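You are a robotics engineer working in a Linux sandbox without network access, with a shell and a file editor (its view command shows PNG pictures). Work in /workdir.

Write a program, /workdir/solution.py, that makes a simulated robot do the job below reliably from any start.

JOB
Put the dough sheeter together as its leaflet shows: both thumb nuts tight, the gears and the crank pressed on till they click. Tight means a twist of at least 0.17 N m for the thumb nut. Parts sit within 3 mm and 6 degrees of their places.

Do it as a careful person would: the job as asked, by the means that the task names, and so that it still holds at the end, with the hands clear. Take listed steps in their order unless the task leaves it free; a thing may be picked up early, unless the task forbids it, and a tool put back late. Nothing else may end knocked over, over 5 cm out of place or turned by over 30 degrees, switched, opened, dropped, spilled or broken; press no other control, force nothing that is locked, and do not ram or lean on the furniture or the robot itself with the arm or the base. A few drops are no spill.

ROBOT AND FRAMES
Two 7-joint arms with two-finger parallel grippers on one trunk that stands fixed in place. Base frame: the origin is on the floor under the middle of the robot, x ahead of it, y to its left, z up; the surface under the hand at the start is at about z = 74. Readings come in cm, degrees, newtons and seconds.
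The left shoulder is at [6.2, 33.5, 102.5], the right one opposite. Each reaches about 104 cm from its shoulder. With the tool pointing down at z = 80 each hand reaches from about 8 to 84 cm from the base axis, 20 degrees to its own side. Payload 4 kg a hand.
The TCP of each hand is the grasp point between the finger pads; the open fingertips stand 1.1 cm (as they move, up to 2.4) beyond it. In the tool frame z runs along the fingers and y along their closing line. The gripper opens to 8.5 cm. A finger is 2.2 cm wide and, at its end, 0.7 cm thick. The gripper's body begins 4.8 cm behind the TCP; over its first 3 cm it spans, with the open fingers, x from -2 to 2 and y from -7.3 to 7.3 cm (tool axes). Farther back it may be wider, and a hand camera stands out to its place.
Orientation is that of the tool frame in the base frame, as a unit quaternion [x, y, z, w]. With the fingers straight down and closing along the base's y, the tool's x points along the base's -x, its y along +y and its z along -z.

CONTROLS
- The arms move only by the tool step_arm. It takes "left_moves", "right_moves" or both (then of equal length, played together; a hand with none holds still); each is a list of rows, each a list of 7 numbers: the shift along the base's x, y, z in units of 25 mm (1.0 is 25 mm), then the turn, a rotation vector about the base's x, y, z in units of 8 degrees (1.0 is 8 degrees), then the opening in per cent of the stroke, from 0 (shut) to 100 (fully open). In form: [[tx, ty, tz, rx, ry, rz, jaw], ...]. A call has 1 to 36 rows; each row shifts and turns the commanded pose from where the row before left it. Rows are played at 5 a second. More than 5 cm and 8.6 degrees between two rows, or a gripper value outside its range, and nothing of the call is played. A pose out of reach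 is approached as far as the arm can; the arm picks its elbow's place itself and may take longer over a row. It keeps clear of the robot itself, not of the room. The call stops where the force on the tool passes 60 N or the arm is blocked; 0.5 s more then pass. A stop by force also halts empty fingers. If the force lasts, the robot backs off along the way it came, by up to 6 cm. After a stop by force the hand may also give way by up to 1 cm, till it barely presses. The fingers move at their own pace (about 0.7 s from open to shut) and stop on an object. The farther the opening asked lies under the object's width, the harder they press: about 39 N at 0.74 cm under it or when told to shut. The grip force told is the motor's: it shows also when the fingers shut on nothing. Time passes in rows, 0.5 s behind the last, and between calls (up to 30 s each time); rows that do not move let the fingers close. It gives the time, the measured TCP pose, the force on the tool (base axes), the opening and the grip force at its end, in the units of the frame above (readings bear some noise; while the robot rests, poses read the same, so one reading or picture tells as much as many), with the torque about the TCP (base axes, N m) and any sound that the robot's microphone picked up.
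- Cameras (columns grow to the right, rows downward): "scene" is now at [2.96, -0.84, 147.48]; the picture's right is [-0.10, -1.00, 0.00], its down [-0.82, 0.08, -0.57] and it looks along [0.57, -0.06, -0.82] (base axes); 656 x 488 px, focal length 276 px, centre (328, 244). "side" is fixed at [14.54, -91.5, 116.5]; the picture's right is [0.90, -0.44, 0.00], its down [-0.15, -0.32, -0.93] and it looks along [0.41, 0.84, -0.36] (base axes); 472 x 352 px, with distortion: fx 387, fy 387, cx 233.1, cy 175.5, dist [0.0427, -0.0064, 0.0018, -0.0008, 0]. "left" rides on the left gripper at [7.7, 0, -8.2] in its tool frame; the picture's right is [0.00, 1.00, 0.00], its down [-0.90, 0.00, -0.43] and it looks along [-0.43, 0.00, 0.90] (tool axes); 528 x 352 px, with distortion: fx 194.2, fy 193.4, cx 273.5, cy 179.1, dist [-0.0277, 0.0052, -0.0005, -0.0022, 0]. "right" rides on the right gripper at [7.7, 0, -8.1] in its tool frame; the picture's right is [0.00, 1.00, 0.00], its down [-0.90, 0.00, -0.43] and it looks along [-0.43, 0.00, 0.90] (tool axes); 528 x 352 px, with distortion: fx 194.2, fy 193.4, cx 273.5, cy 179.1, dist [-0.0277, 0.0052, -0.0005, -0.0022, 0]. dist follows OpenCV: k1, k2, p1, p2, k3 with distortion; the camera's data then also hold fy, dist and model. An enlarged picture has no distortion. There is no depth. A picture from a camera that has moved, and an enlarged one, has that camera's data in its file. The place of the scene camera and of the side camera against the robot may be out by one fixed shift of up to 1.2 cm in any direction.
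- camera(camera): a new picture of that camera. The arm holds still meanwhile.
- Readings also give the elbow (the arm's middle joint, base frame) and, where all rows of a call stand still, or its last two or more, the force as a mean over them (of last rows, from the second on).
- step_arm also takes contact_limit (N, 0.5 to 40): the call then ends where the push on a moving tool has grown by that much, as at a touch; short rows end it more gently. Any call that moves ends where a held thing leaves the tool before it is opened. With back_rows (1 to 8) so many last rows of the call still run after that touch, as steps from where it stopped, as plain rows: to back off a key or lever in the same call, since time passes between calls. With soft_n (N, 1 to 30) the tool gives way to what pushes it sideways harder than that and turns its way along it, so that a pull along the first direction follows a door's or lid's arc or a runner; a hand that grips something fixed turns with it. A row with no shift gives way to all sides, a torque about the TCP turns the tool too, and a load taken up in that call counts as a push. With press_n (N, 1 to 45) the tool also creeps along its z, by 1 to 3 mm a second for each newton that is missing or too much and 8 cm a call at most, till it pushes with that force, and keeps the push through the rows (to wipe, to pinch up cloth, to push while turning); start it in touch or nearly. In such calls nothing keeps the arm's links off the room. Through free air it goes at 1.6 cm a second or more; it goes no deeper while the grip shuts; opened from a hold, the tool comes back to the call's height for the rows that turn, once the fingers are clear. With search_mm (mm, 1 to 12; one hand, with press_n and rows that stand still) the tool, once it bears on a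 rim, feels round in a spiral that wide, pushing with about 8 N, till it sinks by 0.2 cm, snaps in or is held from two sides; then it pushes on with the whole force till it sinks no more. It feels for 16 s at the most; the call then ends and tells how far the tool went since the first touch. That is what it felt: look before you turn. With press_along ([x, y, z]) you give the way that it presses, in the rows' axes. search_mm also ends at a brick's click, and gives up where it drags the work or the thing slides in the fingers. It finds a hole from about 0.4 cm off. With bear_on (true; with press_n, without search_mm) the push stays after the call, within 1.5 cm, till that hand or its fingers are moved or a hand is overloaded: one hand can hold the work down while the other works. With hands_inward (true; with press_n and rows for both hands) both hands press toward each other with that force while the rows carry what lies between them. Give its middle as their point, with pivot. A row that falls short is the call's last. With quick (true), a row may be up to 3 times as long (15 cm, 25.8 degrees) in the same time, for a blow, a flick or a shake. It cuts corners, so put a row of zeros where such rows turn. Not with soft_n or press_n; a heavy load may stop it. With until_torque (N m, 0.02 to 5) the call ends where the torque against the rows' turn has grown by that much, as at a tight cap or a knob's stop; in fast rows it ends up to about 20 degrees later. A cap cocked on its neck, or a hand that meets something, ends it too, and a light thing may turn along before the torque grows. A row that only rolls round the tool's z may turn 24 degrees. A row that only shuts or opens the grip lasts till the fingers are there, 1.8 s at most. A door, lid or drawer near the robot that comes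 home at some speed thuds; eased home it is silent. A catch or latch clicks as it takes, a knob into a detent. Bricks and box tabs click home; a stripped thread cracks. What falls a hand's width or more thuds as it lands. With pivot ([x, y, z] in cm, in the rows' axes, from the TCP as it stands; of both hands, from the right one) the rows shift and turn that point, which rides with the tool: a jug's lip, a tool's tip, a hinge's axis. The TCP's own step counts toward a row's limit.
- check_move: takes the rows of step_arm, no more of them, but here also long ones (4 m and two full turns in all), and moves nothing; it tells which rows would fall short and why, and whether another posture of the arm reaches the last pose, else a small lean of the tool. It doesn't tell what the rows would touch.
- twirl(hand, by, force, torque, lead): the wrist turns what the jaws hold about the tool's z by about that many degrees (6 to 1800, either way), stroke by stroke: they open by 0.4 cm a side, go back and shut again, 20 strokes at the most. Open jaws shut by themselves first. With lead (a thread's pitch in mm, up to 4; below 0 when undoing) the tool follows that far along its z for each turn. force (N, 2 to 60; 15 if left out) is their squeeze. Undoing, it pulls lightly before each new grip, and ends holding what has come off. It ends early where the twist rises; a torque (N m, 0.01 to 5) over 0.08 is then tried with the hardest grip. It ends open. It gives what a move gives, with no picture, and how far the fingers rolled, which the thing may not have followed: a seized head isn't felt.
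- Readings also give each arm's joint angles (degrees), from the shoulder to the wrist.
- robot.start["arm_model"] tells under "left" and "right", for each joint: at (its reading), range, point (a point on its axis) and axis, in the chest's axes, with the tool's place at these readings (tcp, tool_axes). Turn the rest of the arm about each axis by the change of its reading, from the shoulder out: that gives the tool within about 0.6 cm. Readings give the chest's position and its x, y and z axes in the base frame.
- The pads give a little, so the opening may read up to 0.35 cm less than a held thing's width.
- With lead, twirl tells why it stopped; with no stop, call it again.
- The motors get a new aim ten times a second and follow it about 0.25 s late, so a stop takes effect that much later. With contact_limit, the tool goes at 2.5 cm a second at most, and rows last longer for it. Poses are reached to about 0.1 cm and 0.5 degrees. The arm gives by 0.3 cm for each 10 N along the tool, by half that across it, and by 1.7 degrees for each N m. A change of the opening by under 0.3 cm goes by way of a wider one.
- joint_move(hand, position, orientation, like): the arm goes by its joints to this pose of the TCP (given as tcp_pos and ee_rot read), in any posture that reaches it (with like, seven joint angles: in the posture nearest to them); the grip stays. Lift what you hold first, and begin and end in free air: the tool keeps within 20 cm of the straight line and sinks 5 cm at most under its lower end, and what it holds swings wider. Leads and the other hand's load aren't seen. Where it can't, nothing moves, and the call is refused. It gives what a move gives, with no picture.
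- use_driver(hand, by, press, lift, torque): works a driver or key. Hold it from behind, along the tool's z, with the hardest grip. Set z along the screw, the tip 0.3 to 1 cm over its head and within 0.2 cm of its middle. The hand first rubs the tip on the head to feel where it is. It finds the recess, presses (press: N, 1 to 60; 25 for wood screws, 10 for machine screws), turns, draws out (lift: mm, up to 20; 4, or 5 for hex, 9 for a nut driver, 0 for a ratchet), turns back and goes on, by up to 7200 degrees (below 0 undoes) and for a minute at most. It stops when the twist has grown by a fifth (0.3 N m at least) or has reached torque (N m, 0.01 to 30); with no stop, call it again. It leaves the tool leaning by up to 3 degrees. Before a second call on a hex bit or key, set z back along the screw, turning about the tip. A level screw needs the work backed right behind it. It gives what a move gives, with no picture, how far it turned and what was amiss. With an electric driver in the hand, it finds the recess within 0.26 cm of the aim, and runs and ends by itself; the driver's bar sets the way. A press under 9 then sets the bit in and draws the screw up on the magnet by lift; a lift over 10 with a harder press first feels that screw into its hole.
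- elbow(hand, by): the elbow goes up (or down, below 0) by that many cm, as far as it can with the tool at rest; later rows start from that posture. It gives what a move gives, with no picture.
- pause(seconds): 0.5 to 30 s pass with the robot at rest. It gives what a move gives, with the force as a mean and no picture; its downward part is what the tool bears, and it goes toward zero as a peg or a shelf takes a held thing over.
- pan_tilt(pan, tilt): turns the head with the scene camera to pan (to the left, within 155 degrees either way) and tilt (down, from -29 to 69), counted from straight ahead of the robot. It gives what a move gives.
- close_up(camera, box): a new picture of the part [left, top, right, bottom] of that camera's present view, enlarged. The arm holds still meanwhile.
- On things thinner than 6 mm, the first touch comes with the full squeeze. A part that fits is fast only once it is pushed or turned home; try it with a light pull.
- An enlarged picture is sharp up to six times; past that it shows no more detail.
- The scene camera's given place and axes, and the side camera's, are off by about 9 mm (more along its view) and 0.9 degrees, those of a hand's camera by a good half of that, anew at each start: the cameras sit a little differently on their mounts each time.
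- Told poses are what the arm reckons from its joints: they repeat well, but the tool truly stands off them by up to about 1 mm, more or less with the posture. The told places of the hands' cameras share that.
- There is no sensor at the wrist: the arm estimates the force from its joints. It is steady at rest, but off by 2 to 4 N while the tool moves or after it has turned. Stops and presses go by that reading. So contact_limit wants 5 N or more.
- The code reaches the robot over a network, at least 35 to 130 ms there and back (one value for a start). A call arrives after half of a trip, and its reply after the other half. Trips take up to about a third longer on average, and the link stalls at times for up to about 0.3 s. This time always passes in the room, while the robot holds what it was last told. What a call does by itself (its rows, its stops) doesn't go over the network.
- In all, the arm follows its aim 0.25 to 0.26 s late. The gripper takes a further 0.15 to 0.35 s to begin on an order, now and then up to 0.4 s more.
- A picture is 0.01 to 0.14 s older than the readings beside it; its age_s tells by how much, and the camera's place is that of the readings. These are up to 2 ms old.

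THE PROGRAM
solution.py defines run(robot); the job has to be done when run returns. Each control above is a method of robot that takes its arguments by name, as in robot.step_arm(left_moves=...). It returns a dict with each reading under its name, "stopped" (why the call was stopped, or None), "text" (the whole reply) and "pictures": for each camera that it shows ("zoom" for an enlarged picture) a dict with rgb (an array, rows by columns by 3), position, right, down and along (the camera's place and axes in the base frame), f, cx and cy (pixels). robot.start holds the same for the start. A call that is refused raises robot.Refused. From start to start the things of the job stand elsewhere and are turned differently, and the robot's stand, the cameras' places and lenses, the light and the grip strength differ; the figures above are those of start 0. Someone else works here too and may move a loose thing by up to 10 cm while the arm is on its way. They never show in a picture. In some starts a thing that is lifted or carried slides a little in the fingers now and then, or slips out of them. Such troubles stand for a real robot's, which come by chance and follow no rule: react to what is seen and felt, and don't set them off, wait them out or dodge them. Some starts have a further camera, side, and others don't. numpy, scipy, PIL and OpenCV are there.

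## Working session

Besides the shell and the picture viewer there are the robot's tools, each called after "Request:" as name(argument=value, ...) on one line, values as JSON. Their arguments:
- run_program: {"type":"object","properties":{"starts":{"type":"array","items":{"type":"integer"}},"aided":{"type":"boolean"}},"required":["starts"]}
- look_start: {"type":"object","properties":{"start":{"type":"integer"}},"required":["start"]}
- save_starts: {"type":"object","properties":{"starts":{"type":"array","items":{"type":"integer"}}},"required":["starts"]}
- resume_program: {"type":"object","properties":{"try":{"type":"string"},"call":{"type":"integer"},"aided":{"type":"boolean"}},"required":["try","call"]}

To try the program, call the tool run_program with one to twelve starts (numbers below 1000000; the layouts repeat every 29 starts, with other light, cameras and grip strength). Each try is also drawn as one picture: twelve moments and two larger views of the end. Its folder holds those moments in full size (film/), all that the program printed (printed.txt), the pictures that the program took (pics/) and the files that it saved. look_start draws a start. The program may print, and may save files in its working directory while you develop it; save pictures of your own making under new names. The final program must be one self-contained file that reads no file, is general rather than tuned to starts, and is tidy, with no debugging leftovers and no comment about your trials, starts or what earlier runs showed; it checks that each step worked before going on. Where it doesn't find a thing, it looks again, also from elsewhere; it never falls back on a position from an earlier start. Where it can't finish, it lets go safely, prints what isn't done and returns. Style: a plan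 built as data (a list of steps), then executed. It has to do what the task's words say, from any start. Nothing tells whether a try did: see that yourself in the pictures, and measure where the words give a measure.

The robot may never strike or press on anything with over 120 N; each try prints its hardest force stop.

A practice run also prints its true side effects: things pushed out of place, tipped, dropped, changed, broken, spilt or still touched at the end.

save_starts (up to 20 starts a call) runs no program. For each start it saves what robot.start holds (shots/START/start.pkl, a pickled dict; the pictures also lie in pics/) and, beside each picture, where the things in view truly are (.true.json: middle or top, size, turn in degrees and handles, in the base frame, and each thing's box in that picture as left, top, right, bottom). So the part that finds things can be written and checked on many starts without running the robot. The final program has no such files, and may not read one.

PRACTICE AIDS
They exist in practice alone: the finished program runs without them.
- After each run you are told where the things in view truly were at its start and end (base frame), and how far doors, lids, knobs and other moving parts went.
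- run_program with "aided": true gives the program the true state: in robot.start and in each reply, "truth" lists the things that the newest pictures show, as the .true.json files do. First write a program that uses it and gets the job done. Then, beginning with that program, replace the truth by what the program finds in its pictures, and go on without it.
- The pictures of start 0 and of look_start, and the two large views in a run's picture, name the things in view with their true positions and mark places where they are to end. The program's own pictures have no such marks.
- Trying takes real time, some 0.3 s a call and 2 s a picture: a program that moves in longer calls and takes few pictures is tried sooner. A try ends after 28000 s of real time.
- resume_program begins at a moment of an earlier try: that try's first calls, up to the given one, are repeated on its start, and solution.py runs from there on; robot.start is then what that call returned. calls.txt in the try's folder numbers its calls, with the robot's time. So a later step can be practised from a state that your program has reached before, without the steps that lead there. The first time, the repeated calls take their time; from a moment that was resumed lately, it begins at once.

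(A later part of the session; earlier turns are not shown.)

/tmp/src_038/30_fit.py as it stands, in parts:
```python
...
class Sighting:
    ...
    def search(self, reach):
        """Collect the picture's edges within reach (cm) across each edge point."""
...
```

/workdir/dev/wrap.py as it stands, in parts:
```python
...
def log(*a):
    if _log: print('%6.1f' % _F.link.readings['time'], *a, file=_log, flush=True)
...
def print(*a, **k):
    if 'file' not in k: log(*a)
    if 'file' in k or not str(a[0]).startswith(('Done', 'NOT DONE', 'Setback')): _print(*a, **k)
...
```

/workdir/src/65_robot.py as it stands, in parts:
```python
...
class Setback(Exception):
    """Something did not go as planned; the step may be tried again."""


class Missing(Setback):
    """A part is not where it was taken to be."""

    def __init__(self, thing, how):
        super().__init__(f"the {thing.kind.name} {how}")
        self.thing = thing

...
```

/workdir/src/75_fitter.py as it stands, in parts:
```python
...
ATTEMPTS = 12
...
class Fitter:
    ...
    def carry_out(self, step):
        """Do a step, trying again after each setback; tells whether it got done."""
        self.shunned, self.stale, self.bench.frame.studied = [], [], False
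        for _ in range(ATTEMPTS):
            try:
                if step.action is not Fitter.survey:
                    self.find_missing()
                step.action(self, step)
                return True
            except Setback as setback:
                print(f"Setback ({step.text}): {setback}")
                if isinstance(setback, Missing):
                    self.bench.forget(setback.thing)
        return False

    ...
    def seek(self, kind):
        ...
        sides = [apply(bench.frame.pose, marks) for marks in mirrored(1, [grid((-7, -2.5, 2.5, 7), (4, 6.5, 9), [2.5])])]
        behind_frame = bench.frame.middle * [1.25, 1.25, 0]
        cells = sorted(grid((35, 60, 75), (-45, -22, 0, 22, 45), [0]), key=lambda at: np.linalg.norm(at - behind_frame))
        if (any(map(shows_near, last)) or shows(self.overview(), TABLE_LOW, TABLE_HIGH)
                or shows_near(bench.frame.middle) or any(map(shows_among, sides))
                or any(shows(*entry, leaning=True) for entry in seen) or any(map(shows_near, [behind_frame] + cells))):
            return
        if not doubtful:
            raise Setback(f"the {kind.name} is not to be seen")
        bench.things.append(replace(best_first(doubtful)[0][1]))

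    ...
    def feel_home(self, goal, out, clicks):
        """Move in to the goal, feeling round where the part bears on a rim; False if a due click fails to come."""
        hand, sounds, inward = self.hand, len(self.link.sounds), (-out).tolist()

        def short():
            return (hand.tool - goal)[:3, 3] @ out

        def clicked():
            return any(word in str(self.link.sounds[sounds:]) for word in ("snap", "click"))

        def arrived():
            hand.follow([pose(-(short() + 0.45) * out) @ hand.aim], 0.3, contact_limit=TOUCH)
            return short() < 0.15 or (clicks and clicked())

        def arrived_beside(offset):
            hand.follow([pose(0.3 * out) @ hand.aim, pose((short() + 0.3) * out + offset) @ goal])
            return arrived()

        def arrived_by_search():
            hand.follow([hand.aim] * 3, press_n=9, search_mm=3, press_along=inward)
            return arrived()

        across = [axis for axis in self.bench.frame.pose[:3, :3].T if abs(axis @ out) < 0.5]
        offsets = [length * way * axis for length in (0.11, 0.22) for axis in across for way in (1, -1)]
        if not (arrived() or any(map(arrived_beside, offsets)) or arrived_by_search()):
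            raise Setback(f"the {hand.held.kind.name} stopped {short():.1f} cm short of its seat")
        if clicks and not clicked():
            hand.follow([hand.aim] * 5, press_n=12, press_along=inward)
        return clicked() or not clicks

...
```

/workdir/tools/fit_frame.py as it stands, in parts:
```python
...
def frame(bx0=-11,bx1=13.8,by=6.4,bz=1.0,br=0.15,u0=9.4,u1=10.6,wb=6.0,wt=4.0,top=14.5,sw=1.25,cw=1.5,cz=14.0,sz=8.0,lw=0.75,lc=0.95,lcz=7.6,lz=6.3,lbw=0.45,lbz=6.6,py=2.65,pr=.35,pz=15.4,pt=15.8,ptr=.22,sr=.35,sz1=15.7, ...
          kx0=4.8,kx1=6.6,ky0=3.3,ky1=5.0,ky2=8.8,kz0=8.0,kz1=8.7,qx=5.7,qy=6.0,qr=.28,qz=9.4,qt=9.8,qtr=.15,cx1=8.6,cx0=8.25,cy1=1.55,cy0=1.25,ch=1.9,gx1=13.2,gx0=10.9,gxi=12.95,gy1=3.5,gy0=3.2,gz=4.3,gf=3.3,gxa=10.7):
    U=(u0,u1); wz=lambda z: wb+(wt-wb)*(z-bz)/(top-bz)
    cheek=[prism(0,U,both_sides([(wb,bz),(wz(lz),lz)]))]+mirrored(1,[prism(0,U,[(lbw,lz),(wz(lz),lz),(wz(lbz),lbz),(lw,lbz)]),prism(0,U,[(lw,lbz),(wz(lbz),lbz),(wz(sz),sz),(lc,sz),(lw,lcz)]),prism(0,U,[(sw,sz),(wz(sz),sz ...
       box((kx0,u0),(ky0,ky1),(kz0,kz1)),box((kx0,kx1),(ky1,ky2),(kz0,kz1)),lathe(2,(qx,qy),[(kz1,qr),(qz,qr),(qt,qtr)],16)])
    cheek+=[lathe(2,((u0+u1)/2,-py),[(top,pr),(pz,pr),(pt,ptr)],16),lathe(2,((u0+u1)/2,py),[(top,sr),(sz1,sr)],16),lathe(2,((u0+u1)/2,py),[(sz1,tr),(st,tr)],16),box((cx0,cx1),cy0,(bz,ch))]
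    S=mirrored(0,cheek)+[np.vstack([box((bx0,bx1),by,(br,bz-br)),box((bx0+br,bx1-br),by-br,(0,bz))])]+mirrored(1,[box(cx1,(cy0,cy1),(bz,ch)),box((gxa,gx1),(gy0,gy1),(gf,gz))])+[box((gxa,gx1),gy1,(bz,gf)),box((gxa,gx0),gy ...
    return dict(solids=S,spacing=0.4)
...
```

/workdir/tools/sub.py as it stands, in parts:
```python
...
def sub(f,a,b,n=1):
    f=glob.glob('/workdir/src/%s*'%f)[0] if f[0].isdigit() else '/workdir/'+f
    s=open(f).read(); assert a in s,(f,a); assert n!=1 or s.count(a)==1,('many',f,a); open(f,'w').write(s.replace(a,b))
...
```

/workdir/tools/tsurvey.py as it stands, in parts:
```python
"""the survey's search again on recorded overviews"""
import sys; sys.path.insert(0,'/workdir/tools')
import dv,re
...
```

View /workdir/runs/042_start87/film.png

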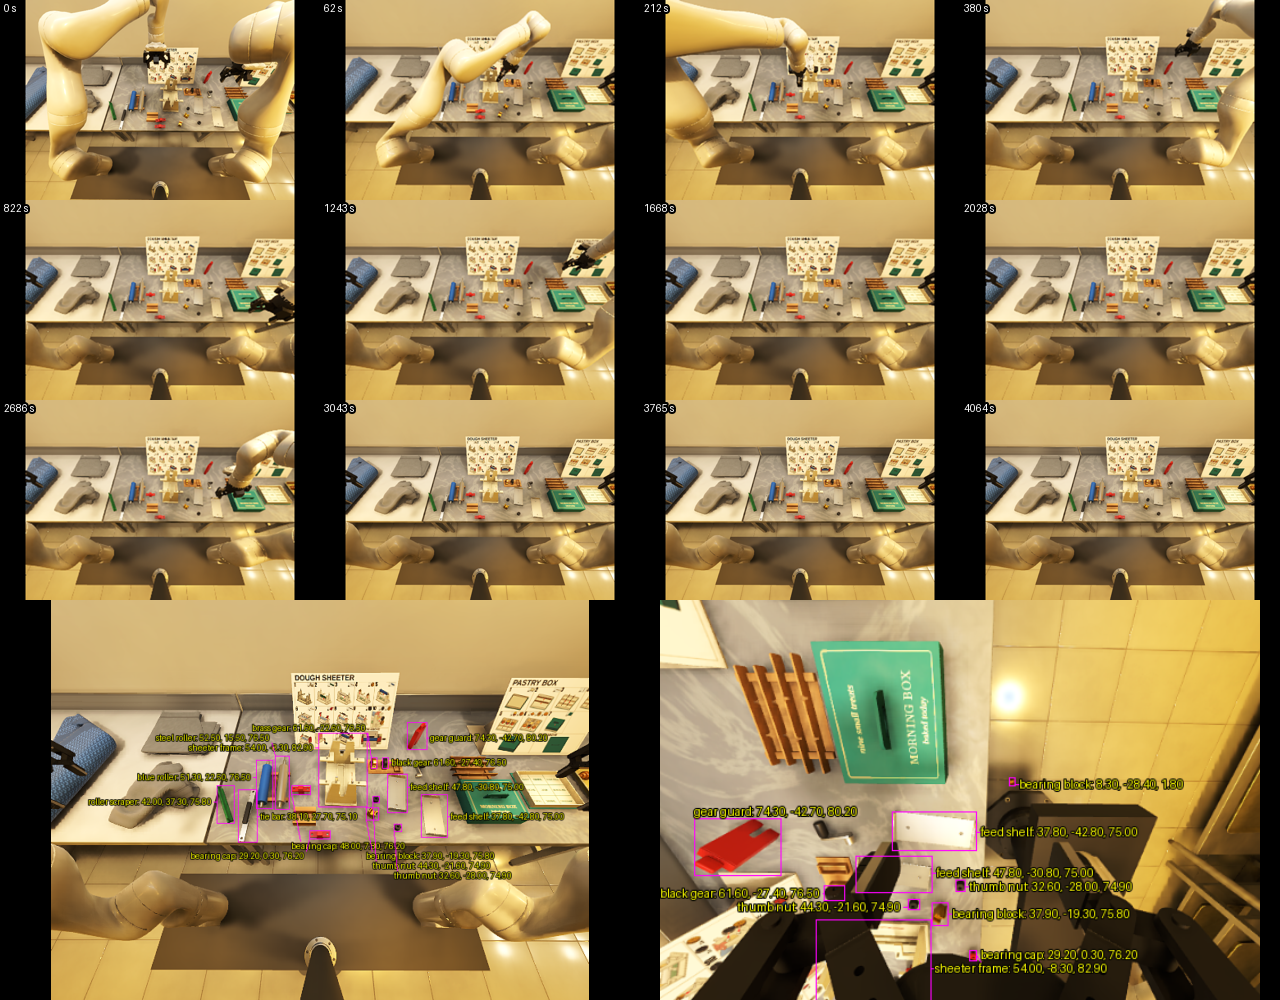

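```bash
cd /workdir && cat > /tmp/t22.py <<'EOF'
import re,glob,numpy as np
rows=[]
def vec(s): return np.array([float(x) for x in s.replace(',',' ').split()])
for f in sorted(glob.glob('runs/0[2-4]*/log.txt')):
    L=open(f).read().splitlines()
    for i,l in enumerate(L):
        m=re.search(r'DROP (lift|carry \S+) (.*?) \[(.*?)\]',l); name=None
        if m: name,p,how=m[2],vec(m[3]),'D'
        m=re.search(r'the ([a-z ]+) slipped out',l.split('):')[-1])
        if m:
            for k in L[max(0,i-3):i]:
                q=re.search(r'\} \[(.*?)\] F',k)
                if q and 'w 0.0' in k: name,p,how=m[1],vec(q[1]),'N'+k.split()[2][0]
        if not name: continue
        end=None
        for k in L[i+1:]:
            q=re.search(r'settle %s .*?\] \[(.*?)\] yaw'%name,k)
            if q: end=vec(q[1]); break
        rows.append((name,how,f[5:16],p,end))
for n in sorted({r[0] for r in rows}):
    print(n, ' '.join('%s:%s'%(r[1],'%.0f'%np.linalg.norm((r[4]-r[3])[:2]) if r[4] is not None else '?') for r in rows if r[0]==n and '_start66' not in r[2]))
EOF
python3 /tmp/t22.py; awk '$1>=300 && $1<=420' runs/042_start95/log.txt | sed 's/ d\[[^]]*\]//' | grep -v "track_frame" | cut -c1-190 | head -12;  awk '$1>=1345 && $1<=1400' runs/042_start78/log.txt | sed 's/ d\[[^]]*\]//' | cut -c1-170 | head -30
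```

```text
bearing block Nj:17 Ns:0 Ns:36 D:0 D:1 D:4 D:5 D:11 D:14 D:10 D:8 Nj:40 Ns:3 Ns:?
bearing cap Ns:2 Nj:18 D:4 D:? Nj:29
black gear Nj:19 Nj:23 D:8 Ns:48 Ns:19 Ns:9 Nj:19
blue roller D:3 D:12 D:1
brass gear D:2 Ns:6 Ns:1 Ns:1 Nj:10 Ns:1 Ns:0
crank Ns:? Ns:10 Ns:3 Ns:3 Ns:24
feed shelf Ns:8 Ns:8 Ns:14 D:46 Ns:8 D:11 D:12 D:? D:? D:36 Ns:8 Ns:8 Ns:25
gear guard D:26 Ns:8 Ns:9
scraper D:? D:2 D:4 D:3 Ns:1 Ns:2 D:2 D:2 D:3 D:12 Ns:5 Ns:4
steel roller D:2 D:2 D:12 D:2 D:2 D:4
thumb nut Ns:0 D:15
tie bar Ns:3 D:11 Ns:0
 305.0     c117 step_arm right {'contact_limit': 7} [42.37, -35.34, 76.07] F [-0.3, 0.5, -0.4] T [-0.1, -0.05, -0.05] w 7.21 stopped in row 20 (right hand): the force on the tool changed by 
 308.0   set_down [ 43.36 -33.5   83.79] 0.9s
 308.0   route bearing cap right cost 0.4 w 2.0 tilts [0, 1] open [3.5, 3.5]  0.1s
 308.0   route feed shelf right cost 3.0 w 0.2 tilts [0, 1] open [0.9, 1.7]  0.5s
 308.0 STEP 3 call 119 real 484 cpu 126: lay the scraper in the base's channel
 308.0   route scraper right cost 1.5 w 0.8 tilts [0, 0] open [2.3, 2.3]  0.1s
 322.9   #20 study scraper 0.56/(0.54/114 0.58/115) [27.94 30.69 75.84] yaw -69.8 up [0. 0. 1.] low 0.03 ERR [ 0.04 -0.01  0.04] tilt 0 1.8s
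 322.9   route scraper right cost 1.5 w 0.8 tilts [0, 0] open [2.3, 2.3]  0.0s
 329.4   #21 settle scraper 0.66/97 [27.97 30.68 75.85] yaw -69.8 up [0. 0. 1.] low 0.02 ERR [ 0.07 -0.02  0.05] tilt 0 0.1s
 333.8     c129 step_arm right {'contact_limit': 8} [28.61, 28.83, 80.09] F [0.8, 1.3, 0.9] T [-0.27, 0.37, 0.22] w 2.32 stopped in row 14 (right hand): the force on the tool changed by as m
 333.8   pick scraper None w 2.32 0.1s
 333.8 Setback (lay the scraper in the base's channel): the fingers met something on the way to the scraper
1346.8     c507 step_arm right {'contact_limit': 7} [64.85, -7.73, 87.93] F [1.0, 0.2, 1.6] T [-0.15, -0.02, 0.16] w 5.8 stopped in row 3 (right hand): the force on the t
1349.2     c509 step_arm right {'contact_limit': 7} [64.98, -7.85, 87.93] F [-0.4, 0.9, 0.6] T [0.14, -0.01, -0.1] w 5.8 stopped in row 4 (right hand): the force on the t
1352.5     c511 step_arm right {'contact_limit': 7} [64.97, -7.59, 87.97] F [-0.9, -1.7, 0.0] T [-0.27, 0.11, -0.01] w 5.8 stopped in row 4 (right hand): the force on the
1354.9     c513 step_arm right {'contact_limit': 7} [65.07, -7.65, 87.99] F [-1.9, -0.7, 2.0] T [-0.28, 0.16, 0.06] w 5.8 stopped in row 4 (right hand): the force on the 
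1358.1     c515 step_arm right {'contact_limit': 7} [64.83, -7.79, 87.92] F [0.7, 0.0, 1.2] T [0.08, -0.05, 0.02] w 5.8 stopped in row 4 (right hand): the force on the to
1375.2     c516 step_arm right {'press_n': 9, 'search_mm': 3} [64.86, -7.67, 87.93] F [-0.9, -2.6, 10.2] T [-0.36, -0.07, -0.09] w 5.8   
1376.6     c517 step_arm right {'contact_limit': 7} [64.81, -7.63, 87.94] F [1.2, -1.7, 1.8] T [-0.04, -0.14, -0.08] w 5.8 stopped in row 3 (right hand): the force on the
1376.6   feel_home tool-goal in frame [-0.15 -0.15  0.19] rot [ 0.32 -0.29  0.11] 0.2s
1376.6 Setback (stand the gear guard in its pocket): the gear guard stopped 0.2 cm short of its seat
1380.3   #139 track_hold gear guard 0.63/32  ERR [0.07 0.04 0.07] tilt 0 0.8s
1380.3   #140 track_frame frame 0.51/276  ERR [ 0.09  0.01 -0.06] tilt 0 0.3s
1384.9   #141 track_hold gear guard 0.65/32  ERR [0.06 0.07 0.06] tilt 0 0.9s
1384.9   #142 track_frame frame 0.55/122  ERR [ 0.12 -0.02 -0.07] tilt 0 0.2s
1399.7     c527 step_arm right {'contact_limit': 7} [65.01, -7.88, 87.92] F [-0.1, 0.2, 0.6] T [0.31, 0.03, -0.01] w 5.8 stopped in row 4 (right hand): the force on the t
1399.7   feel_home tool-goal in frame [0.13 0.01 0.15] rot [-0.14  0.36  0.18] 0.0s
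```

```bash
cd /workdir; awk '$1>=333 && $1<=420' runs/042_start95/log.txt | sed 's/ d\[[^]]*\]//' | grep -v "track_frame" | cut -c1-170 | sed -n 4,12p; grep -A14 "settle gear guard" runs/042_start95/log.txt | cut -c1-130 | head -10; cat > /tmp/e25.py <<'EOF'
import sys; sys.path.insert(0,'/workdir/tools')
from sub import *
sub('65', '''    """Something did not go as planned; the step may be tried again."""

''', '''    """Something did not go as planned; the step may be tried again."""
    attempts = 1        # how many of the step's attempts it uses up


class Lost(Setback):
    """A search of the whole table has been in vain."""
    attempts = 3

''')
sub('75', '''        self.shunned, self.stale, self.bench.frame.studied = [], [], False
        for _ in range(ATTEMPTS):
''', '''        self.shunned, self.stale, self.bench.frame.studied = [], [], False
        attempts = 0
        while attempts < ATTEMPTS:
''')
sub('75', '''                print(f"Setback ({step.text}): {setback}")
''', '''                print(f"Setback ({step.text}): {setback}")
                attempts += setback.attempts
''')
sub('75', '''raise Setback(f"the {kind.name} is not to be seen")''', '''raise Lost(f"the {kind.name} is not to be seen")''')
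sub('75', '''or arrived_by_search()):''', '''or arrived_by_search() or short() < 0.3):''')
EOF
python3 /tmp/e25.py; python3 tools/build.py final; cat src/10_geom.py | sed -n 110,206p; cat src/30_fit.py src/50_arm.py
```

```text
 333.8   route scraper right cost 2.3 w 0.8 tilts [0, 0] open [2.3, 2.3]  0.1s
 345.9   #22 study scraper 0.27/(0.35/102 0.41/101) [28.08 26.27 75.84] yaw -67.9 up [-0.   -0.01  1.  ] low 0.01 ERR [-1.42  3.67  0.04] tilt 0 2.3s
 345.9 Setback (lay the scraper in the base's channel): the scraper is not where it seemed to be
 350.3   #23 likeliest scraper [29.55 22.57 75.85] ERR [ 0.05 -0.03  0.05] tilt 0
 360.2   #24 study scraper 0.56/(0.41/102 0.47/80) [29.51 22.55 75.86] yaw 112.2 up [-0.  0.  1.] low 0.05 ERR [ 0.01 -0.05  0.06] tilt 0 1.8s
 360.2   route scraper right cost 1.3 w 0.8 tilts [0, 0] open [2.3, 2.3]  0.0s
 369.6   #25 settle scraper 0.65/97 [29.51 22.58 75.86] yaw 112.2 up [-0.  0.  1.] low 0.04 ERR [ 0.01 -0.02  0.06] tilt 0 0.0s
 379.3   pick scraper True w 0.68 0.1s
 381.4   #26 track_hold scraper 0.57/70  ERR [-0.02 -0.    0.  ] tilt 0 0.9s
1357.5   #134 settle gear guard 0.61/53 d[ 0.05  0.01 -0.04  0.01  0.13 -0.05] [ 59.99 -33.71  80.79] yaw -94.0 up [-0.03 -0.    1
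1365.1     c523 step_arm right {'contact_limit': 12} [59.87, -34.29, 87.62] F [-0.7, 0.8, -0.5] T [-0.21, 0.2, -0.19] w 3.0 stoppe
1374.5     c528 step_arm right {'contact_limit': 12} [59.83, -34.32, 87.89] F [-2.2, -1.0, -4.7] T [0.22, 0.5, -0.21] w 3.0 stoppe
1385.1     c533 step_arm right {'contact_limit': 12} [59.82, -34.32, 87.82] F [-2.6, 0.1, -4.0] T [-0.31, 0.29, -0.02] w 3.0 stopp
1395.0     c538 step_arm right {'contact_limit': 12} [59.85, -34.31, 87.76] F [-1.2, -1.1, -3.7] T [-0.1, 0.42, -0.02] w 3.0 stopp
1397.9     c540 step_arm right {'contact_limit': 7} [60.08, -34.15, 87.83] F [0.8, 0.3, 1.1] T [0.12, 0.16, -0.06] w 3.64 stopped 
1405.1     c543 step_arm right {'contact_limit': 12} [59.9, -34.34, 88.27] F [0.3, -0.5, -0.6] T [0.04, -0.05, -0.15] w 3.0 stoppe
1408.2     c545 step_arm right {'contact_limit': 7} [60.04, -34.12, 87.85] F [-0.3, 1.9, 1.1] T [-0.21, -0.26, 0.1] w 3.64 stopped
1415.5     c548 step_arm right {'contact_limit': 12} [59.93, -34.34, 88.3] F [1.5, -0.9, -3.2] T [0.12, -0.09, -0.2] w 3.04 stoppe
1418.3     c550 step_arm right {'contact_limit': 7} [60.06, -34.17, 87.99] F [1.2, 0.2, 0.6] T [-0.06, 0.0, 0.01] w 3.64 stopped i
2549 lines
def both_sides(outline):
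    return list(outline) + [(-u, v) for u, v in outline]


class Shape:
    """Convex solids with points sampled along their edges.

    rims are the mouths of holes, as (ring of points, the way the hole opens).
    bulk are solids that hide and block, but whose edges are not looked for.
    contrast is below one where the edges show faintly, as on polished steel or fine teeth.
    """

    def __init__(self, solids, rims=(), bulk=(), spacing=0.25, contrast=1.0):
        self.solids, self.contrast = list(solids) + list(bulk), contrast
        self.vertices = np.vstack(self.solids)
        hulls = [ConvexHull(solid) for solid in self.solids]
        self.planes = [np.unique(hull.equations.round(5), axis=0) for hull in hulls]
        self.low = np.array([solid.min(0) for solid in self.solids])
        self.high = np.array([solid.max(0) for solid in self.solids])
        self.corners = box(*zip(self.low.min(0), self.high.max(0)))
        self.middle = self.corners.mean(0)
        self.radius = np.linalg.norm(self.corners[0] - self.middle)
        edges = [edge for hull in hulls[:len(solids)] for edge in self.hull_edges(hull)]
        for ring, normal in rims:
            edges += [(a, b, normal, normal, True) for a, b in zip(ring, np.roll(ring, 1, 0))]
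        rows = []
        for a, b, one, other, sharp in edges:
            count = max(1, round(np.linalg.norm(b - a) / spacing))
            piece = (b - a) / count
            rows += [np.r_[a + (k + 0.5) * piece, piece, one, other, sharp] for k in range(count)]
        rows = np.array(rows).reshape(-1, 13)
        rows = rows[self.shows(rows[:, :3], unit(rows[:, 3:6]), rows[:, 6:9], rows[:, 12] > 0)]
        self.points, self.pieces = rows[:, :3], rows[:, 3:6]
        self.feelers = np.vstack([self.vertices, self.points[np.unique(
            np.floor(self.points / 0.45), axis=0, return_index=True)[1]]])
        self.faces, self.sharp = (rows[:, 6:9], rows[:, 9:12]), rows[:, 12] > 0

    @staticmethod
    def hull_edges(hull):
        for face, neighbours in enumerate(hull.neighbors):
            for corner, other in enumerate(neighbours):
                normals = hull.equations[[face, other], :3]
                bend = normals[0] @ normals[1]
                if face < other and bend < 0.9999:
                    a, b = hull.points[np.delete(hull.simplices[face], corner)]
                    yield a, b, normals[0], normals[1], bend < 0.6

    def shows(self, points, along, normal, sharp):
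        """Tell real edges from those buried in a neighbouring solid or flush with it."""
        angles = np.radians(np.arange(7.5, 360, 15))
        across = np.cross(along, normal)
        around = np.array([points + 0.02 * (np.cos(a) * normal + np.sin(a) * across)
                           for a in angles])
        filled = (self.clearance(around.reshape(-1, 3), 0.1) < 0).reshape(len(angles), -1).sum(0)
        touched = sum((points @ p[:, :3].T + p[:, 3]).max(1) < 0.01 for p in self.planes)
        return (touched < 2) | ((filled < 22) & (abs(filled - 12) > 2) & sharp)

    def clearance(self, points, cap):
        """How far each point is outside (below zero: inside), up to cap."""
        def within(places, low, high):
            return np.flatnonzero(((places > low[:, None] - cap) & (places < high[:, None] + cap)).all(0))

        gaps, points = np.full(len(points), float(cap)), np.ascontiguousarray(points.T)
        near = within(points, self.corners[0], self.corners[-1])
        if len(near):
            points = points.take(near, 1)
            around = ((self.low - cap < points.max(1)) & (self.high + cap > points.min(1))).all(1)
            for k in np.flatnonzero(around):
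                close, planes = within(points, self.low[k], self.high[k]), self.planes[k]
                outside = (planes[:, :3] @ points.take(close, 1) + planes[:, 3:]).max(0)
                gaps[near[close]] = np.minimum(gaps[near[close]], outside)
        return gaps

    def hides(self, eye, points, margin):
        """Which points are hidden from the eye by the solids, grown by margin."""
        hidden = np.zeros(len(points), bool)
        rays = points - eye
        lengths = np.linalg.norm(rays, axis=1)
        centres = (self.low + self.high) / 2 - eye
        radii = np.linalg.norm(self.high - self.low, axis=1) / 2 + 2 * abs(margin)
        ahead = (rays / lengths[:, None]) @ centres.T
        near = ((centres ** 2).sum(1) - ahead ** 2 < radii ** 2) & (ahead - radii < lengths[:, None])
        for k in np.flatnonzero(near.any(0)):
            which, planes = np.flatnonzero(near[:, k] & ~hidden), self.planes[k]
            rate = planes[:, :3] @ rays[which].T + 1e-12
            crossing = -(planes[:, :3] @ eye + planes[:, 3] - margin)[:, None] / rate
            enters = np.where(rate < 0, crossing, 0).max(0, initial=0)
            leaves = np.where(rate > 0, crossing, 1).min(0, initial=1)
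            hidden[which] = enters < leaves
        return hidden

    def edges_seen(self, eye):
        """Indices of the edge points that show from the eye."""
        one, other = (((eye - self.points) * normal).sum(1) > 0 for normal in self.faces)
        which = np.flatnonzero((one != other) | (one & self.sharp))
        return which[~self.hides(eye, self.points[which], -0.015)]


# ---------------------------------------------------------------------------
# Fitting shapes to pictures
# ---------------------------------------------------------------------------

FAINT_MERIT, LEAST_MERIT, SURE_MERIT = 0.21, 0.3, 0.4


class Belief:
    """A pose, and how far it may be off (three shifts and three turns, own axes)."""

    def __init__(self, matrix, spread=(0,) * 6):
        self.pose = self.prior = matrix
        self.spread = np.array(spread, float)


class View:
    """A picture without distortion, taken by a camera that sits at mount on a carrier."""

    def __init__(self, picture, carrier, mount):
        self.rgb = picture["rgb"]
        self.smooth = cv2.GaussianBlur(np.sqrt(self.rgb.astype(np.float32) + 8) * 24, (0, 0), 0.8)
        self.focal = picture["f"]
        self.centre = np.array([picture["cx"], picture["cy"]]) - 0.5
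        self.size = np.array(self.rgb.shape[1::-1])
        self.carrier, self.mount = carrier, mount
        self.screens = []
        self.credit = np.ones(self.rgb.shape[:2], np.float32)       # how much an edge counts at each pixel

    @property
    def pose(self):
        return self.carrier.pose @ self.mount.pose

    @property
    def projection(self):
        lens = np.diag([self.focal, self.focal, 1.0])
        lens[:2, 2] = self.centre
        return lens @ inverse(self.pose)[:3]

    def edge_pixels(self):
        slopes = (cv2.Sobel(self.smooth, -1, *way).astype(np.int16) for way in ((1, 0), (0, 1)))
        return np.argwhere(cv2.Canny(*slopes, 40, 70, L2gradient=True))[:, ::-1]

    def rays(self, pixels):
        return np.insert((pixels - self.centre) / self.focal, 2, 1, axis=-1) @ self.pose[:3, :3].T

    def project(self, local):
        return local[..., :2] / np.maximum(local[..., 2:], 0.5) * self.focal + self.centre

    def pixels(self, points):
        return self.project(apply(inverse(self.pose), points))

    def contains(self, pixels, border=3):
        return ((pixels > border) & (pixels < self.size - 1 - border)).all(-1)


def sample(image, pixels):
    """The image's values at an array of pixel places."""
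    grid = pixels.reshape(len(pixels), -1, 2).astype(np.float32)
    values = cv2.remap(image, grid, None, cv2.INTER_LINEAR, borderMode=cv2.BORDER_REPLICATE)
    return values.reshape(*pixels.shape[:-1], -1)


def screened(eye, points, screens):
    """Which points are hidden from the eye by any of the (shape, pose, margin) screens."""
    hidden = np.zeros(len(points), bool)
    for shape, where, margin in screens:
        back = inverse(where)
        hidden |= shape.hides(apply(back, eye), apply(back, points), margin)
    return hidden


class Sighting:
    """One shape in one view. Its pose is the product of the beliefs in chain."""

    def __init__(self, view, shape, chain, screens=()):
        self.view, self.shape, self.chain = view, shape, chain
        self.screens = list(screens) + view.screens

    def placed(self):
        matrix = np.eye(4)
        for belief in self.chain:
            matrix = matrix @ belief.pose
        return matrix

    def to_camera(self):
        return inverse(self.view.pose) @ self.placed()

    def outline(self):
        """Choose the edge points that show, and find their pixels and directions."""
        view, matrix = self.view, self.to_camera()
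        facing = self.shape.edges_seen(inverse(matrix)[:3, 3])
        which = facing[view.contains(view.project(apply(matrix, self.shape.points[facing])))]
        world = apply(self.placed(), self.shape.points[which])
        which = which[~screened(view.pose[:3, 3], world, self.screens)]
        self.points, self.shown = self.shape.points[which], len(which) / max(len(facing), 1)
        local = apply(matrix, self.points)
        self.pixels = view.project(local)
        self.along = view.project(apply(matrix, self.points + self.shape.pieces[which])) - self.pixels
        self.scale = view.focal / np.maximum(local[:, 2], 0.5)
        self.lengths = np.linalg.norm(self.along, axis=1) / self.scale
        self.normals = unit(self.along)[:, ::-1] * [1, -1]

    def search(self, reach):
        """Collect the picture's edges within reach (cm) across each edge point."""
        self.outline()
        if not len(self.points):
            self.offsets = self.strengths = np.zeros((0, 1))
            return
        half = int(np.clip(reach * np.median(self.scale), 2, 60)) + 3
        steps = np.arange(-half, half + 1)
        line = self.pixels[:, None] + steps[:, None] * self.normals[:, None]
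        aside = (self.normals[:, ::-1] * [1.5, -1.5])[:, None]
        strips = [sample(self.view.smooth, line + k * aside) for k in (-1, 0, 1)]
        mean = sum(strips) / 3
        across = np.linalg.norm(mean[:, 2:] - mean[:, :-2], axis=2) / 2
        along = np.linalg.norm(strips[2] - strips[0], axis=2)[:, 2:-2] / 3
        before, here, after = across[:, :-2], across[:, 1:-1], across[:, 2:]
        nearby = cv2.dilate(here, np.ones((1, 9), np.uint8))
        peak = (here > before) & (here >= after) & (here > 1.6 * along) & (here > 0.4 * nearby)
        peak &= self.view.contains(line[:, 2:-2])
        strengths = peak * here ** 2 / (here ** 2 + 6.0 ** 2) * (0.6 + 0.4 * here / (here + 25))
        offsets = steps[2:-2] + peak * (after - before) / np.maximum(4 * here - 2 * (before + after), 1e-6)
        best = np.argsort(-strengths, axis=1)[:, :4]
        self.offsets = np.take_along_axis(offsets, best, 1)
        credit = sample(self.view.credit, self.pixels[:, None] + self.offsets[..., None] * self.normals[:, None])
        self.strengths = np.take_along_axis(strengths, best, 1) * credit[..., 0]

    def moved(self):
        """How far each edge point has moved across its edge since the search, in pixels."""
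        pixels = self.view.project(apply(self.to_camera(), self.points))
        return ((pixels - self.pixels) * self.normals).sum(1)

    def matches(self, blur):
        """Each point's miss (pixels) and how well it is matched, for a tolerance of blur (cm)."""
        misses = self.offsets - self.moved()[:, None]
        width = np.maximum(blur * self.scale, 0.9)[:, None]
        merit = self.strengths / (1 + (misses / width) ** 2 / 2) ** 2
        best = merit.argmax(1)[:, None]
        return np.take_along_axis(misses, best, 1)[:, 0], merit.max(1)

    def share(self):
        """How well the edges are matched; those that run alike count less, lest they outvote the rest."""
        bins = np.round(heading(self.normals.T) / 15).astype(int) % 12
        sums = np.bincount(bins, self.lengths, 12)
        weights = self.lengths / (1 + sums + 0.6 * (np.roll(sums, 1) + np.roll(sums, -1)))[bins] ** 0.75
        return self.matches(0.05)[1] @ weights / max(weights.sum(), 2) / self.shape.contrast

    def unexplained(self):
        """The length of the picture's edges that run over the shape where it has none."""
        if not len(self.points):
            return 0
        view, eye, pixels = self.view, self.view.pose[:3, 3], self.view.edge_pixels
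        corners = view.pixels(apply(self.placed(), self.shape.corners))
        pixels = pixels[((pixels > corners.min(0)) & (pixels < corners.max(0))).all(1)]
        pixels = pixels[screened(eye, eye + 200 * view.rays(pixels), [(self.shape, self.placed(), -0.05)])]
        apart, neighbour = KDTree(self.pixels).query(pixels)
        scale = self.scale[neighbour]
        hidden = screened(eye, eye + view.rays(pixels) * view.focal / scale[:, None],
                          [(shape, where, 0.15) for shape, where, _ in self.screens])
        return (1 / scale)[(apart > 2 + 0.16 * scale) & ~hidden].sum()


def fit(sightings, beliefs, reaches=(0.6, 0.25, 0.12)):
    """Move the beliefs till the shapes' edges lie on the pictures' edges; gives how well they do."""
    freedoms = [(b, k) for b in beliefs for k in np.flatnonzero(b.spread)]
    spreads = np.array([b.spread[k] for b, k in freedoms])
    for reach in reaches:
        for sighting in sightings:
            sighting.search(reach)
        slopes = [np.zeros((len(s.points), len(freedoms))) for s in sightings]
        for column, (belief, k) in enumerate(freedoms):
            kept, belief.pose = belief.pose, belief.pose @ nudge(np.eye(6)[k] * 0.01)
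            for s, slope in zip(sightings, slopes):
                if belief in (s.view.carrier, s.view.mount, *s.chain):
                    slope[:, column] = s.moved() / 0.01
            belief.pose = kept
        for blur in np.geomspace(0.7, 0.25, 5 if freedoms else 0) * reach:
            strayed = np.concatenate([difference(b.prior, b.pose)[b.spread > 0] for b in beliefs])
            matrix, pull = np.diag(spreads ** -2), -strayed / spreads ** 2
            for s, slope in zip(sightings, slopes):
                misses, merit = s.matches(blur)
                weights = merit * s.lengths / (0.5 ** 2 + ((0.02 + 0.3 * blur) * s.scale) ** 2)
                matrix += slope.T @ (slope * weights[:, None])
                pull += slope.T @ (weights * misses)
            steps = iter(np.linalg.solve(matrix, pull))
            for belief in beliefs:
                belief.pose = belief.pose @ nudge([next(steps) if s else 0 for s in belief.spread])
    lengths = np.array([s.lengths.sum() for s in sightings])
    return lengths @ [s.share() for s in sightings] / max(lengths.sum(), 1)


# ---------------------------------------------------------------------------
# The robot's build
# ---------------------------------------------------------------------------

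HANDS = ("left", "right")
OTHER = dict(zip(HANDS, HANDS[::-1]))
STROKE = 8.5
DOWN = turn(180 * Y)
CAMERA_MOUNT = shift(7.7, 0, -8.1) @ turn(-25.5 * Y) @ turn(90 * Z)

# The left arm; the right one is its mirror image.
SHOULDER = np.array([6.0, 33.0, 102.5])
UPPER_ARM, FOREARM, WRIST = 42.08, 31.45, 30.95
JOINT_RANGE = np.array([(-150, 150), (-60, 110), (-90, 90), (14, 142), (-160, 160), (-113, 113), (-168, 168)])
UPRIGHTS = np.array([(6, 33), (-2, 0), (9, -36)])   # its shoulder, the neck and the other arm, seen from above
MIRROR = {"left": np.eye(4), "right": np.diag([1.0, -1, 1, 1])}


def fingertip(opening):
    """How far the fingertips stand beyond the TCP."""
    return math.sqrt(5.75 ** 2 - (opening / 2 - 0.57) ** 2) - 3.3


def finger_solids(opening):
    """The palm and the fingers with their links."""
    y, z = opening / 2, fingertip(opening)
    knee, high = 6.4 + 0.14 * opening, -5.9 + 0.27 * opening
    return [box(2, 3.9, (-8, -4.8))] + mirrored(1, [
        box(1.1, (y, y + 0.7), (z - 3.75, z)),
        box(0.7, (y + 0.7, y + 1.3), (z - 3.75, z - 0.6)),
        prism(0, 1.5, [(y + 0.7, z - 3), (y + 1.5, z - 3), (y + 3.2, z - 4.3), (y + 3.2, z - 5.6), (y, z - 5.6)]),
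        prism(0, 1.6, [(y + 1, z - 5.6), (y + 3.1, z - 5.2), (knee, high), (knee - 0.4, -9.5), (3, -10)]),
        prism(0, 2.05, [(y + 0.2, z - 3.8), (y + 1.5, z - 3.8), (2.4, -8), (0.6, -8)])])


@functools.cache
def fingers_shape(opening):
    return Shape([], bulk=finger_solids(opening))


@functools.cache
def hand_shape(opening):
    """The gripper with its camera and the wrist, in the tool's frame."""
    return Shape(finger_solids(opening) + [
        lathe(2, (0, 0), [(-7.6, 3.4), (-9.5, 4.1), (-15, 4.1)], 12),
        box((-5.8, -3), 2.2, (-12.3, -8)), box((3, 10.2), 1.7, (-12, -7.7)), box((0, 8.3), 5.2, (-17.5, -13.7)),
        lathe(2, (0, 0), [(-15, 4.9), (-36, 4.9)], 12)], spacing=0.4)


def joints_for(hand, tools):
    """Joint angles, with the elbow up, for an array of tool poses."""
    tools = MIRROR[hand] @ np.asarray(tools) @ MIRROR[hand]
    x, y, z = np.moveaxis(tools[..., :3, 3] - WRIST * tools[..., :3, 2] - SHOULDER, -1, 0)
    out, swing = np.hypot(x, y), np.arctan2(y, x)
    bend = np.arccos(np.clip((out ** 2 + z ** 2 - UPPER_ARM ** 2 - FOREARM ** 2)
                             / (2 * UPPER_ARM * FOREARM), -1, 1))
    lean = np.arctan2(out, z) - np.arctan2(FOREARM * np.sin(bend), UPPER_ARM + FOREARM * np.cos(bend))
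    forearm = Rotation.from_euler("ZY", np.c_[swing.ravel(), (lean + bend).ravel()]).inv()
    rest = forearm.as_matrix().reshape(*x.shape, 3, 3) @ tools[..., :3, :3]
    way = np.where(rest[..., 0, 2] < -0.5 * abs(rest[..., 1, 2]), -1, 1)
    return np.degrees(np.stack([
        -swing, lean, 0 * x, bend, np.arctan2(way * rest[..., 1, 2], way * rest[..., 0, 2]),
        way * np.arccos(np.clip(rest[..., 2, 2], -1, 1)),
        np.arctan2(-way * rest[..., 2, 1], way * rest[..., 2, 0])], axis=-1))


def arm_at(hand, joints):
    """The elbow's place and the tool's pose at these joint angles."""
    a, b, c, d, e, f, g = joints
    elbow = pose(SHOULDER) @ turn(-a * Z) @ turn(b * Y) @ shift(z=UPPER_ARM) @ turn(c * Z)
    tool = (elbow @ turn(d * Y) @ shift(z=FOREARM) @ turn(e * Z) @ turn(f * Y)
            @ shift(z=WRIST) @ turn((g + 180) * Z))
    return (MIRROR[hand] @ elbow)[:3, 3], MIRROR[hand] @ tool @ MIRROR[hand]


def leeway(hand, tools):
    """How many degrees the tightest joint has left; below zero the pose is out of reach or too near the robot."""
    joints = joints_for(hand, tools)
    ends = (MIRROR[hand] @ np.asarray(tools))[..., None, :2, 2:] @ [(0, -WRIST), (1, 1)]
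    room = np.linalg.norm(ends - UPRIGHTS[..., None], axis=-2).min((-1, -2)) - 18
    return np.minimum(np.minimum(joints - JOINT_RANGE[:, 0], JOINT_RANGE[:, 1] - joints).min(-1), 4 * room)


def followable(hand, path):
    """Whether the arm can go along these poses without taking another posture."""
    jumps = abs(np.diff(joints_for(hand, path), axis=0))
    return leeway(hand, path).min() > 0 and jumps.max(initial=0) < 40
```

```bash
cd /workdir && ls && wc -l solution.py && python3 -m py_compile solution.py && (python3 -m pyflakes solution.py 2>&1 | head -20); cat tools/build.py
```

```text
data
dev
pics
runs
shots
solution.py
src
start0
tools
view
2549 solution.py
python3.13: No module named pyflakes
import glob,sys
s=''.join(open(f).read() for f in sorted(glob.glob('/workdir/src/*.py')))
if 'final' not in sys.argv:
    s+='\n\n'+'\n'.join(a for a in sys.argv[1:] if '=' in a)+'\n'+open('/workdir/dev/wrap.py').read()
open('/workdir/solution.py','w').write(s); compile(s,'solution.py','exec'); print(len(s.splitlines()),'lines')
```

```bash
cd /workdir && cat > /tmp/unused.py <<'EOF'
import ast,re,sys,collections
src=open('solution.py').read()
t=ast.parse(src)
toks=collections.Counter()
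for n in ast.walk(t):
    if isinstance(n,ast.Name) and isinstance(n.ctx,ast.Load): toks[n.id]+=1
    elif isinstance(n,ast.Attribute) and isinstance(n.ctx,ast.Load): toks[n.attr]+=1
    elif isinstance(n,ast.Constant) and isinstance(n.value,str): toks[n.value]+=1
for n in ast.walk(t):
    if isinstance(n,(ast.FunctionDef,ast.ClassDef)):
        if not toks[n.name] and not n.name.startswith('__'): print('def',n.name,n.lineno)
    if isinstance(n,ast.Attribute) and isinstance(n.ctx,ast.Store) and not toks[n.attr]: print('attr',n.attr,n.lineno)
    if isinstance(n,(ast.Import,ast.ImportFrom)):
        for a in n.names:
            nm=(a.asname or a.name).split('.')[0]
            if not toks[nm]: print('import',nm)
for n in t.body:
    if isinstance(n,ast.Assign):
        for x in ast.walk(n):
            if isinstance(x,ast.Name) and isinstance(x.ctx,ast.Store) and not toks[x.id]: print('const',x.id,n.lineno)
for f in ast.walk(t):
    if isinstance(f,ast.FunctionDef):
        loads={x.id for x in ast.walk(f) if isinstance(x,ast.Name) and isinstance(x.ctx,ast.Load)}
        for x in ast.walk(f):
            if isinstance(x,ast.Name) and isinstance(x.ctx,ast.Store) and x.id not in loads and not x.id.startswith('_'): print('local',f.name,x.id,x.lineno)
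        for a in f.args.args:
            if a.arg not in loads and a.arg!='self' and not a.arg.startswith('_'): print('arg',f.name,a.arg,f.lineno)
EOF
python3 /tmp/unused.py; grep -n "open(\|truth\|dbg\|DEV\|pickle" solution.py | head
```

```text
def run 2543
arg survey step 1931
arg bring_near step 2277
arg make_room step 2314
```

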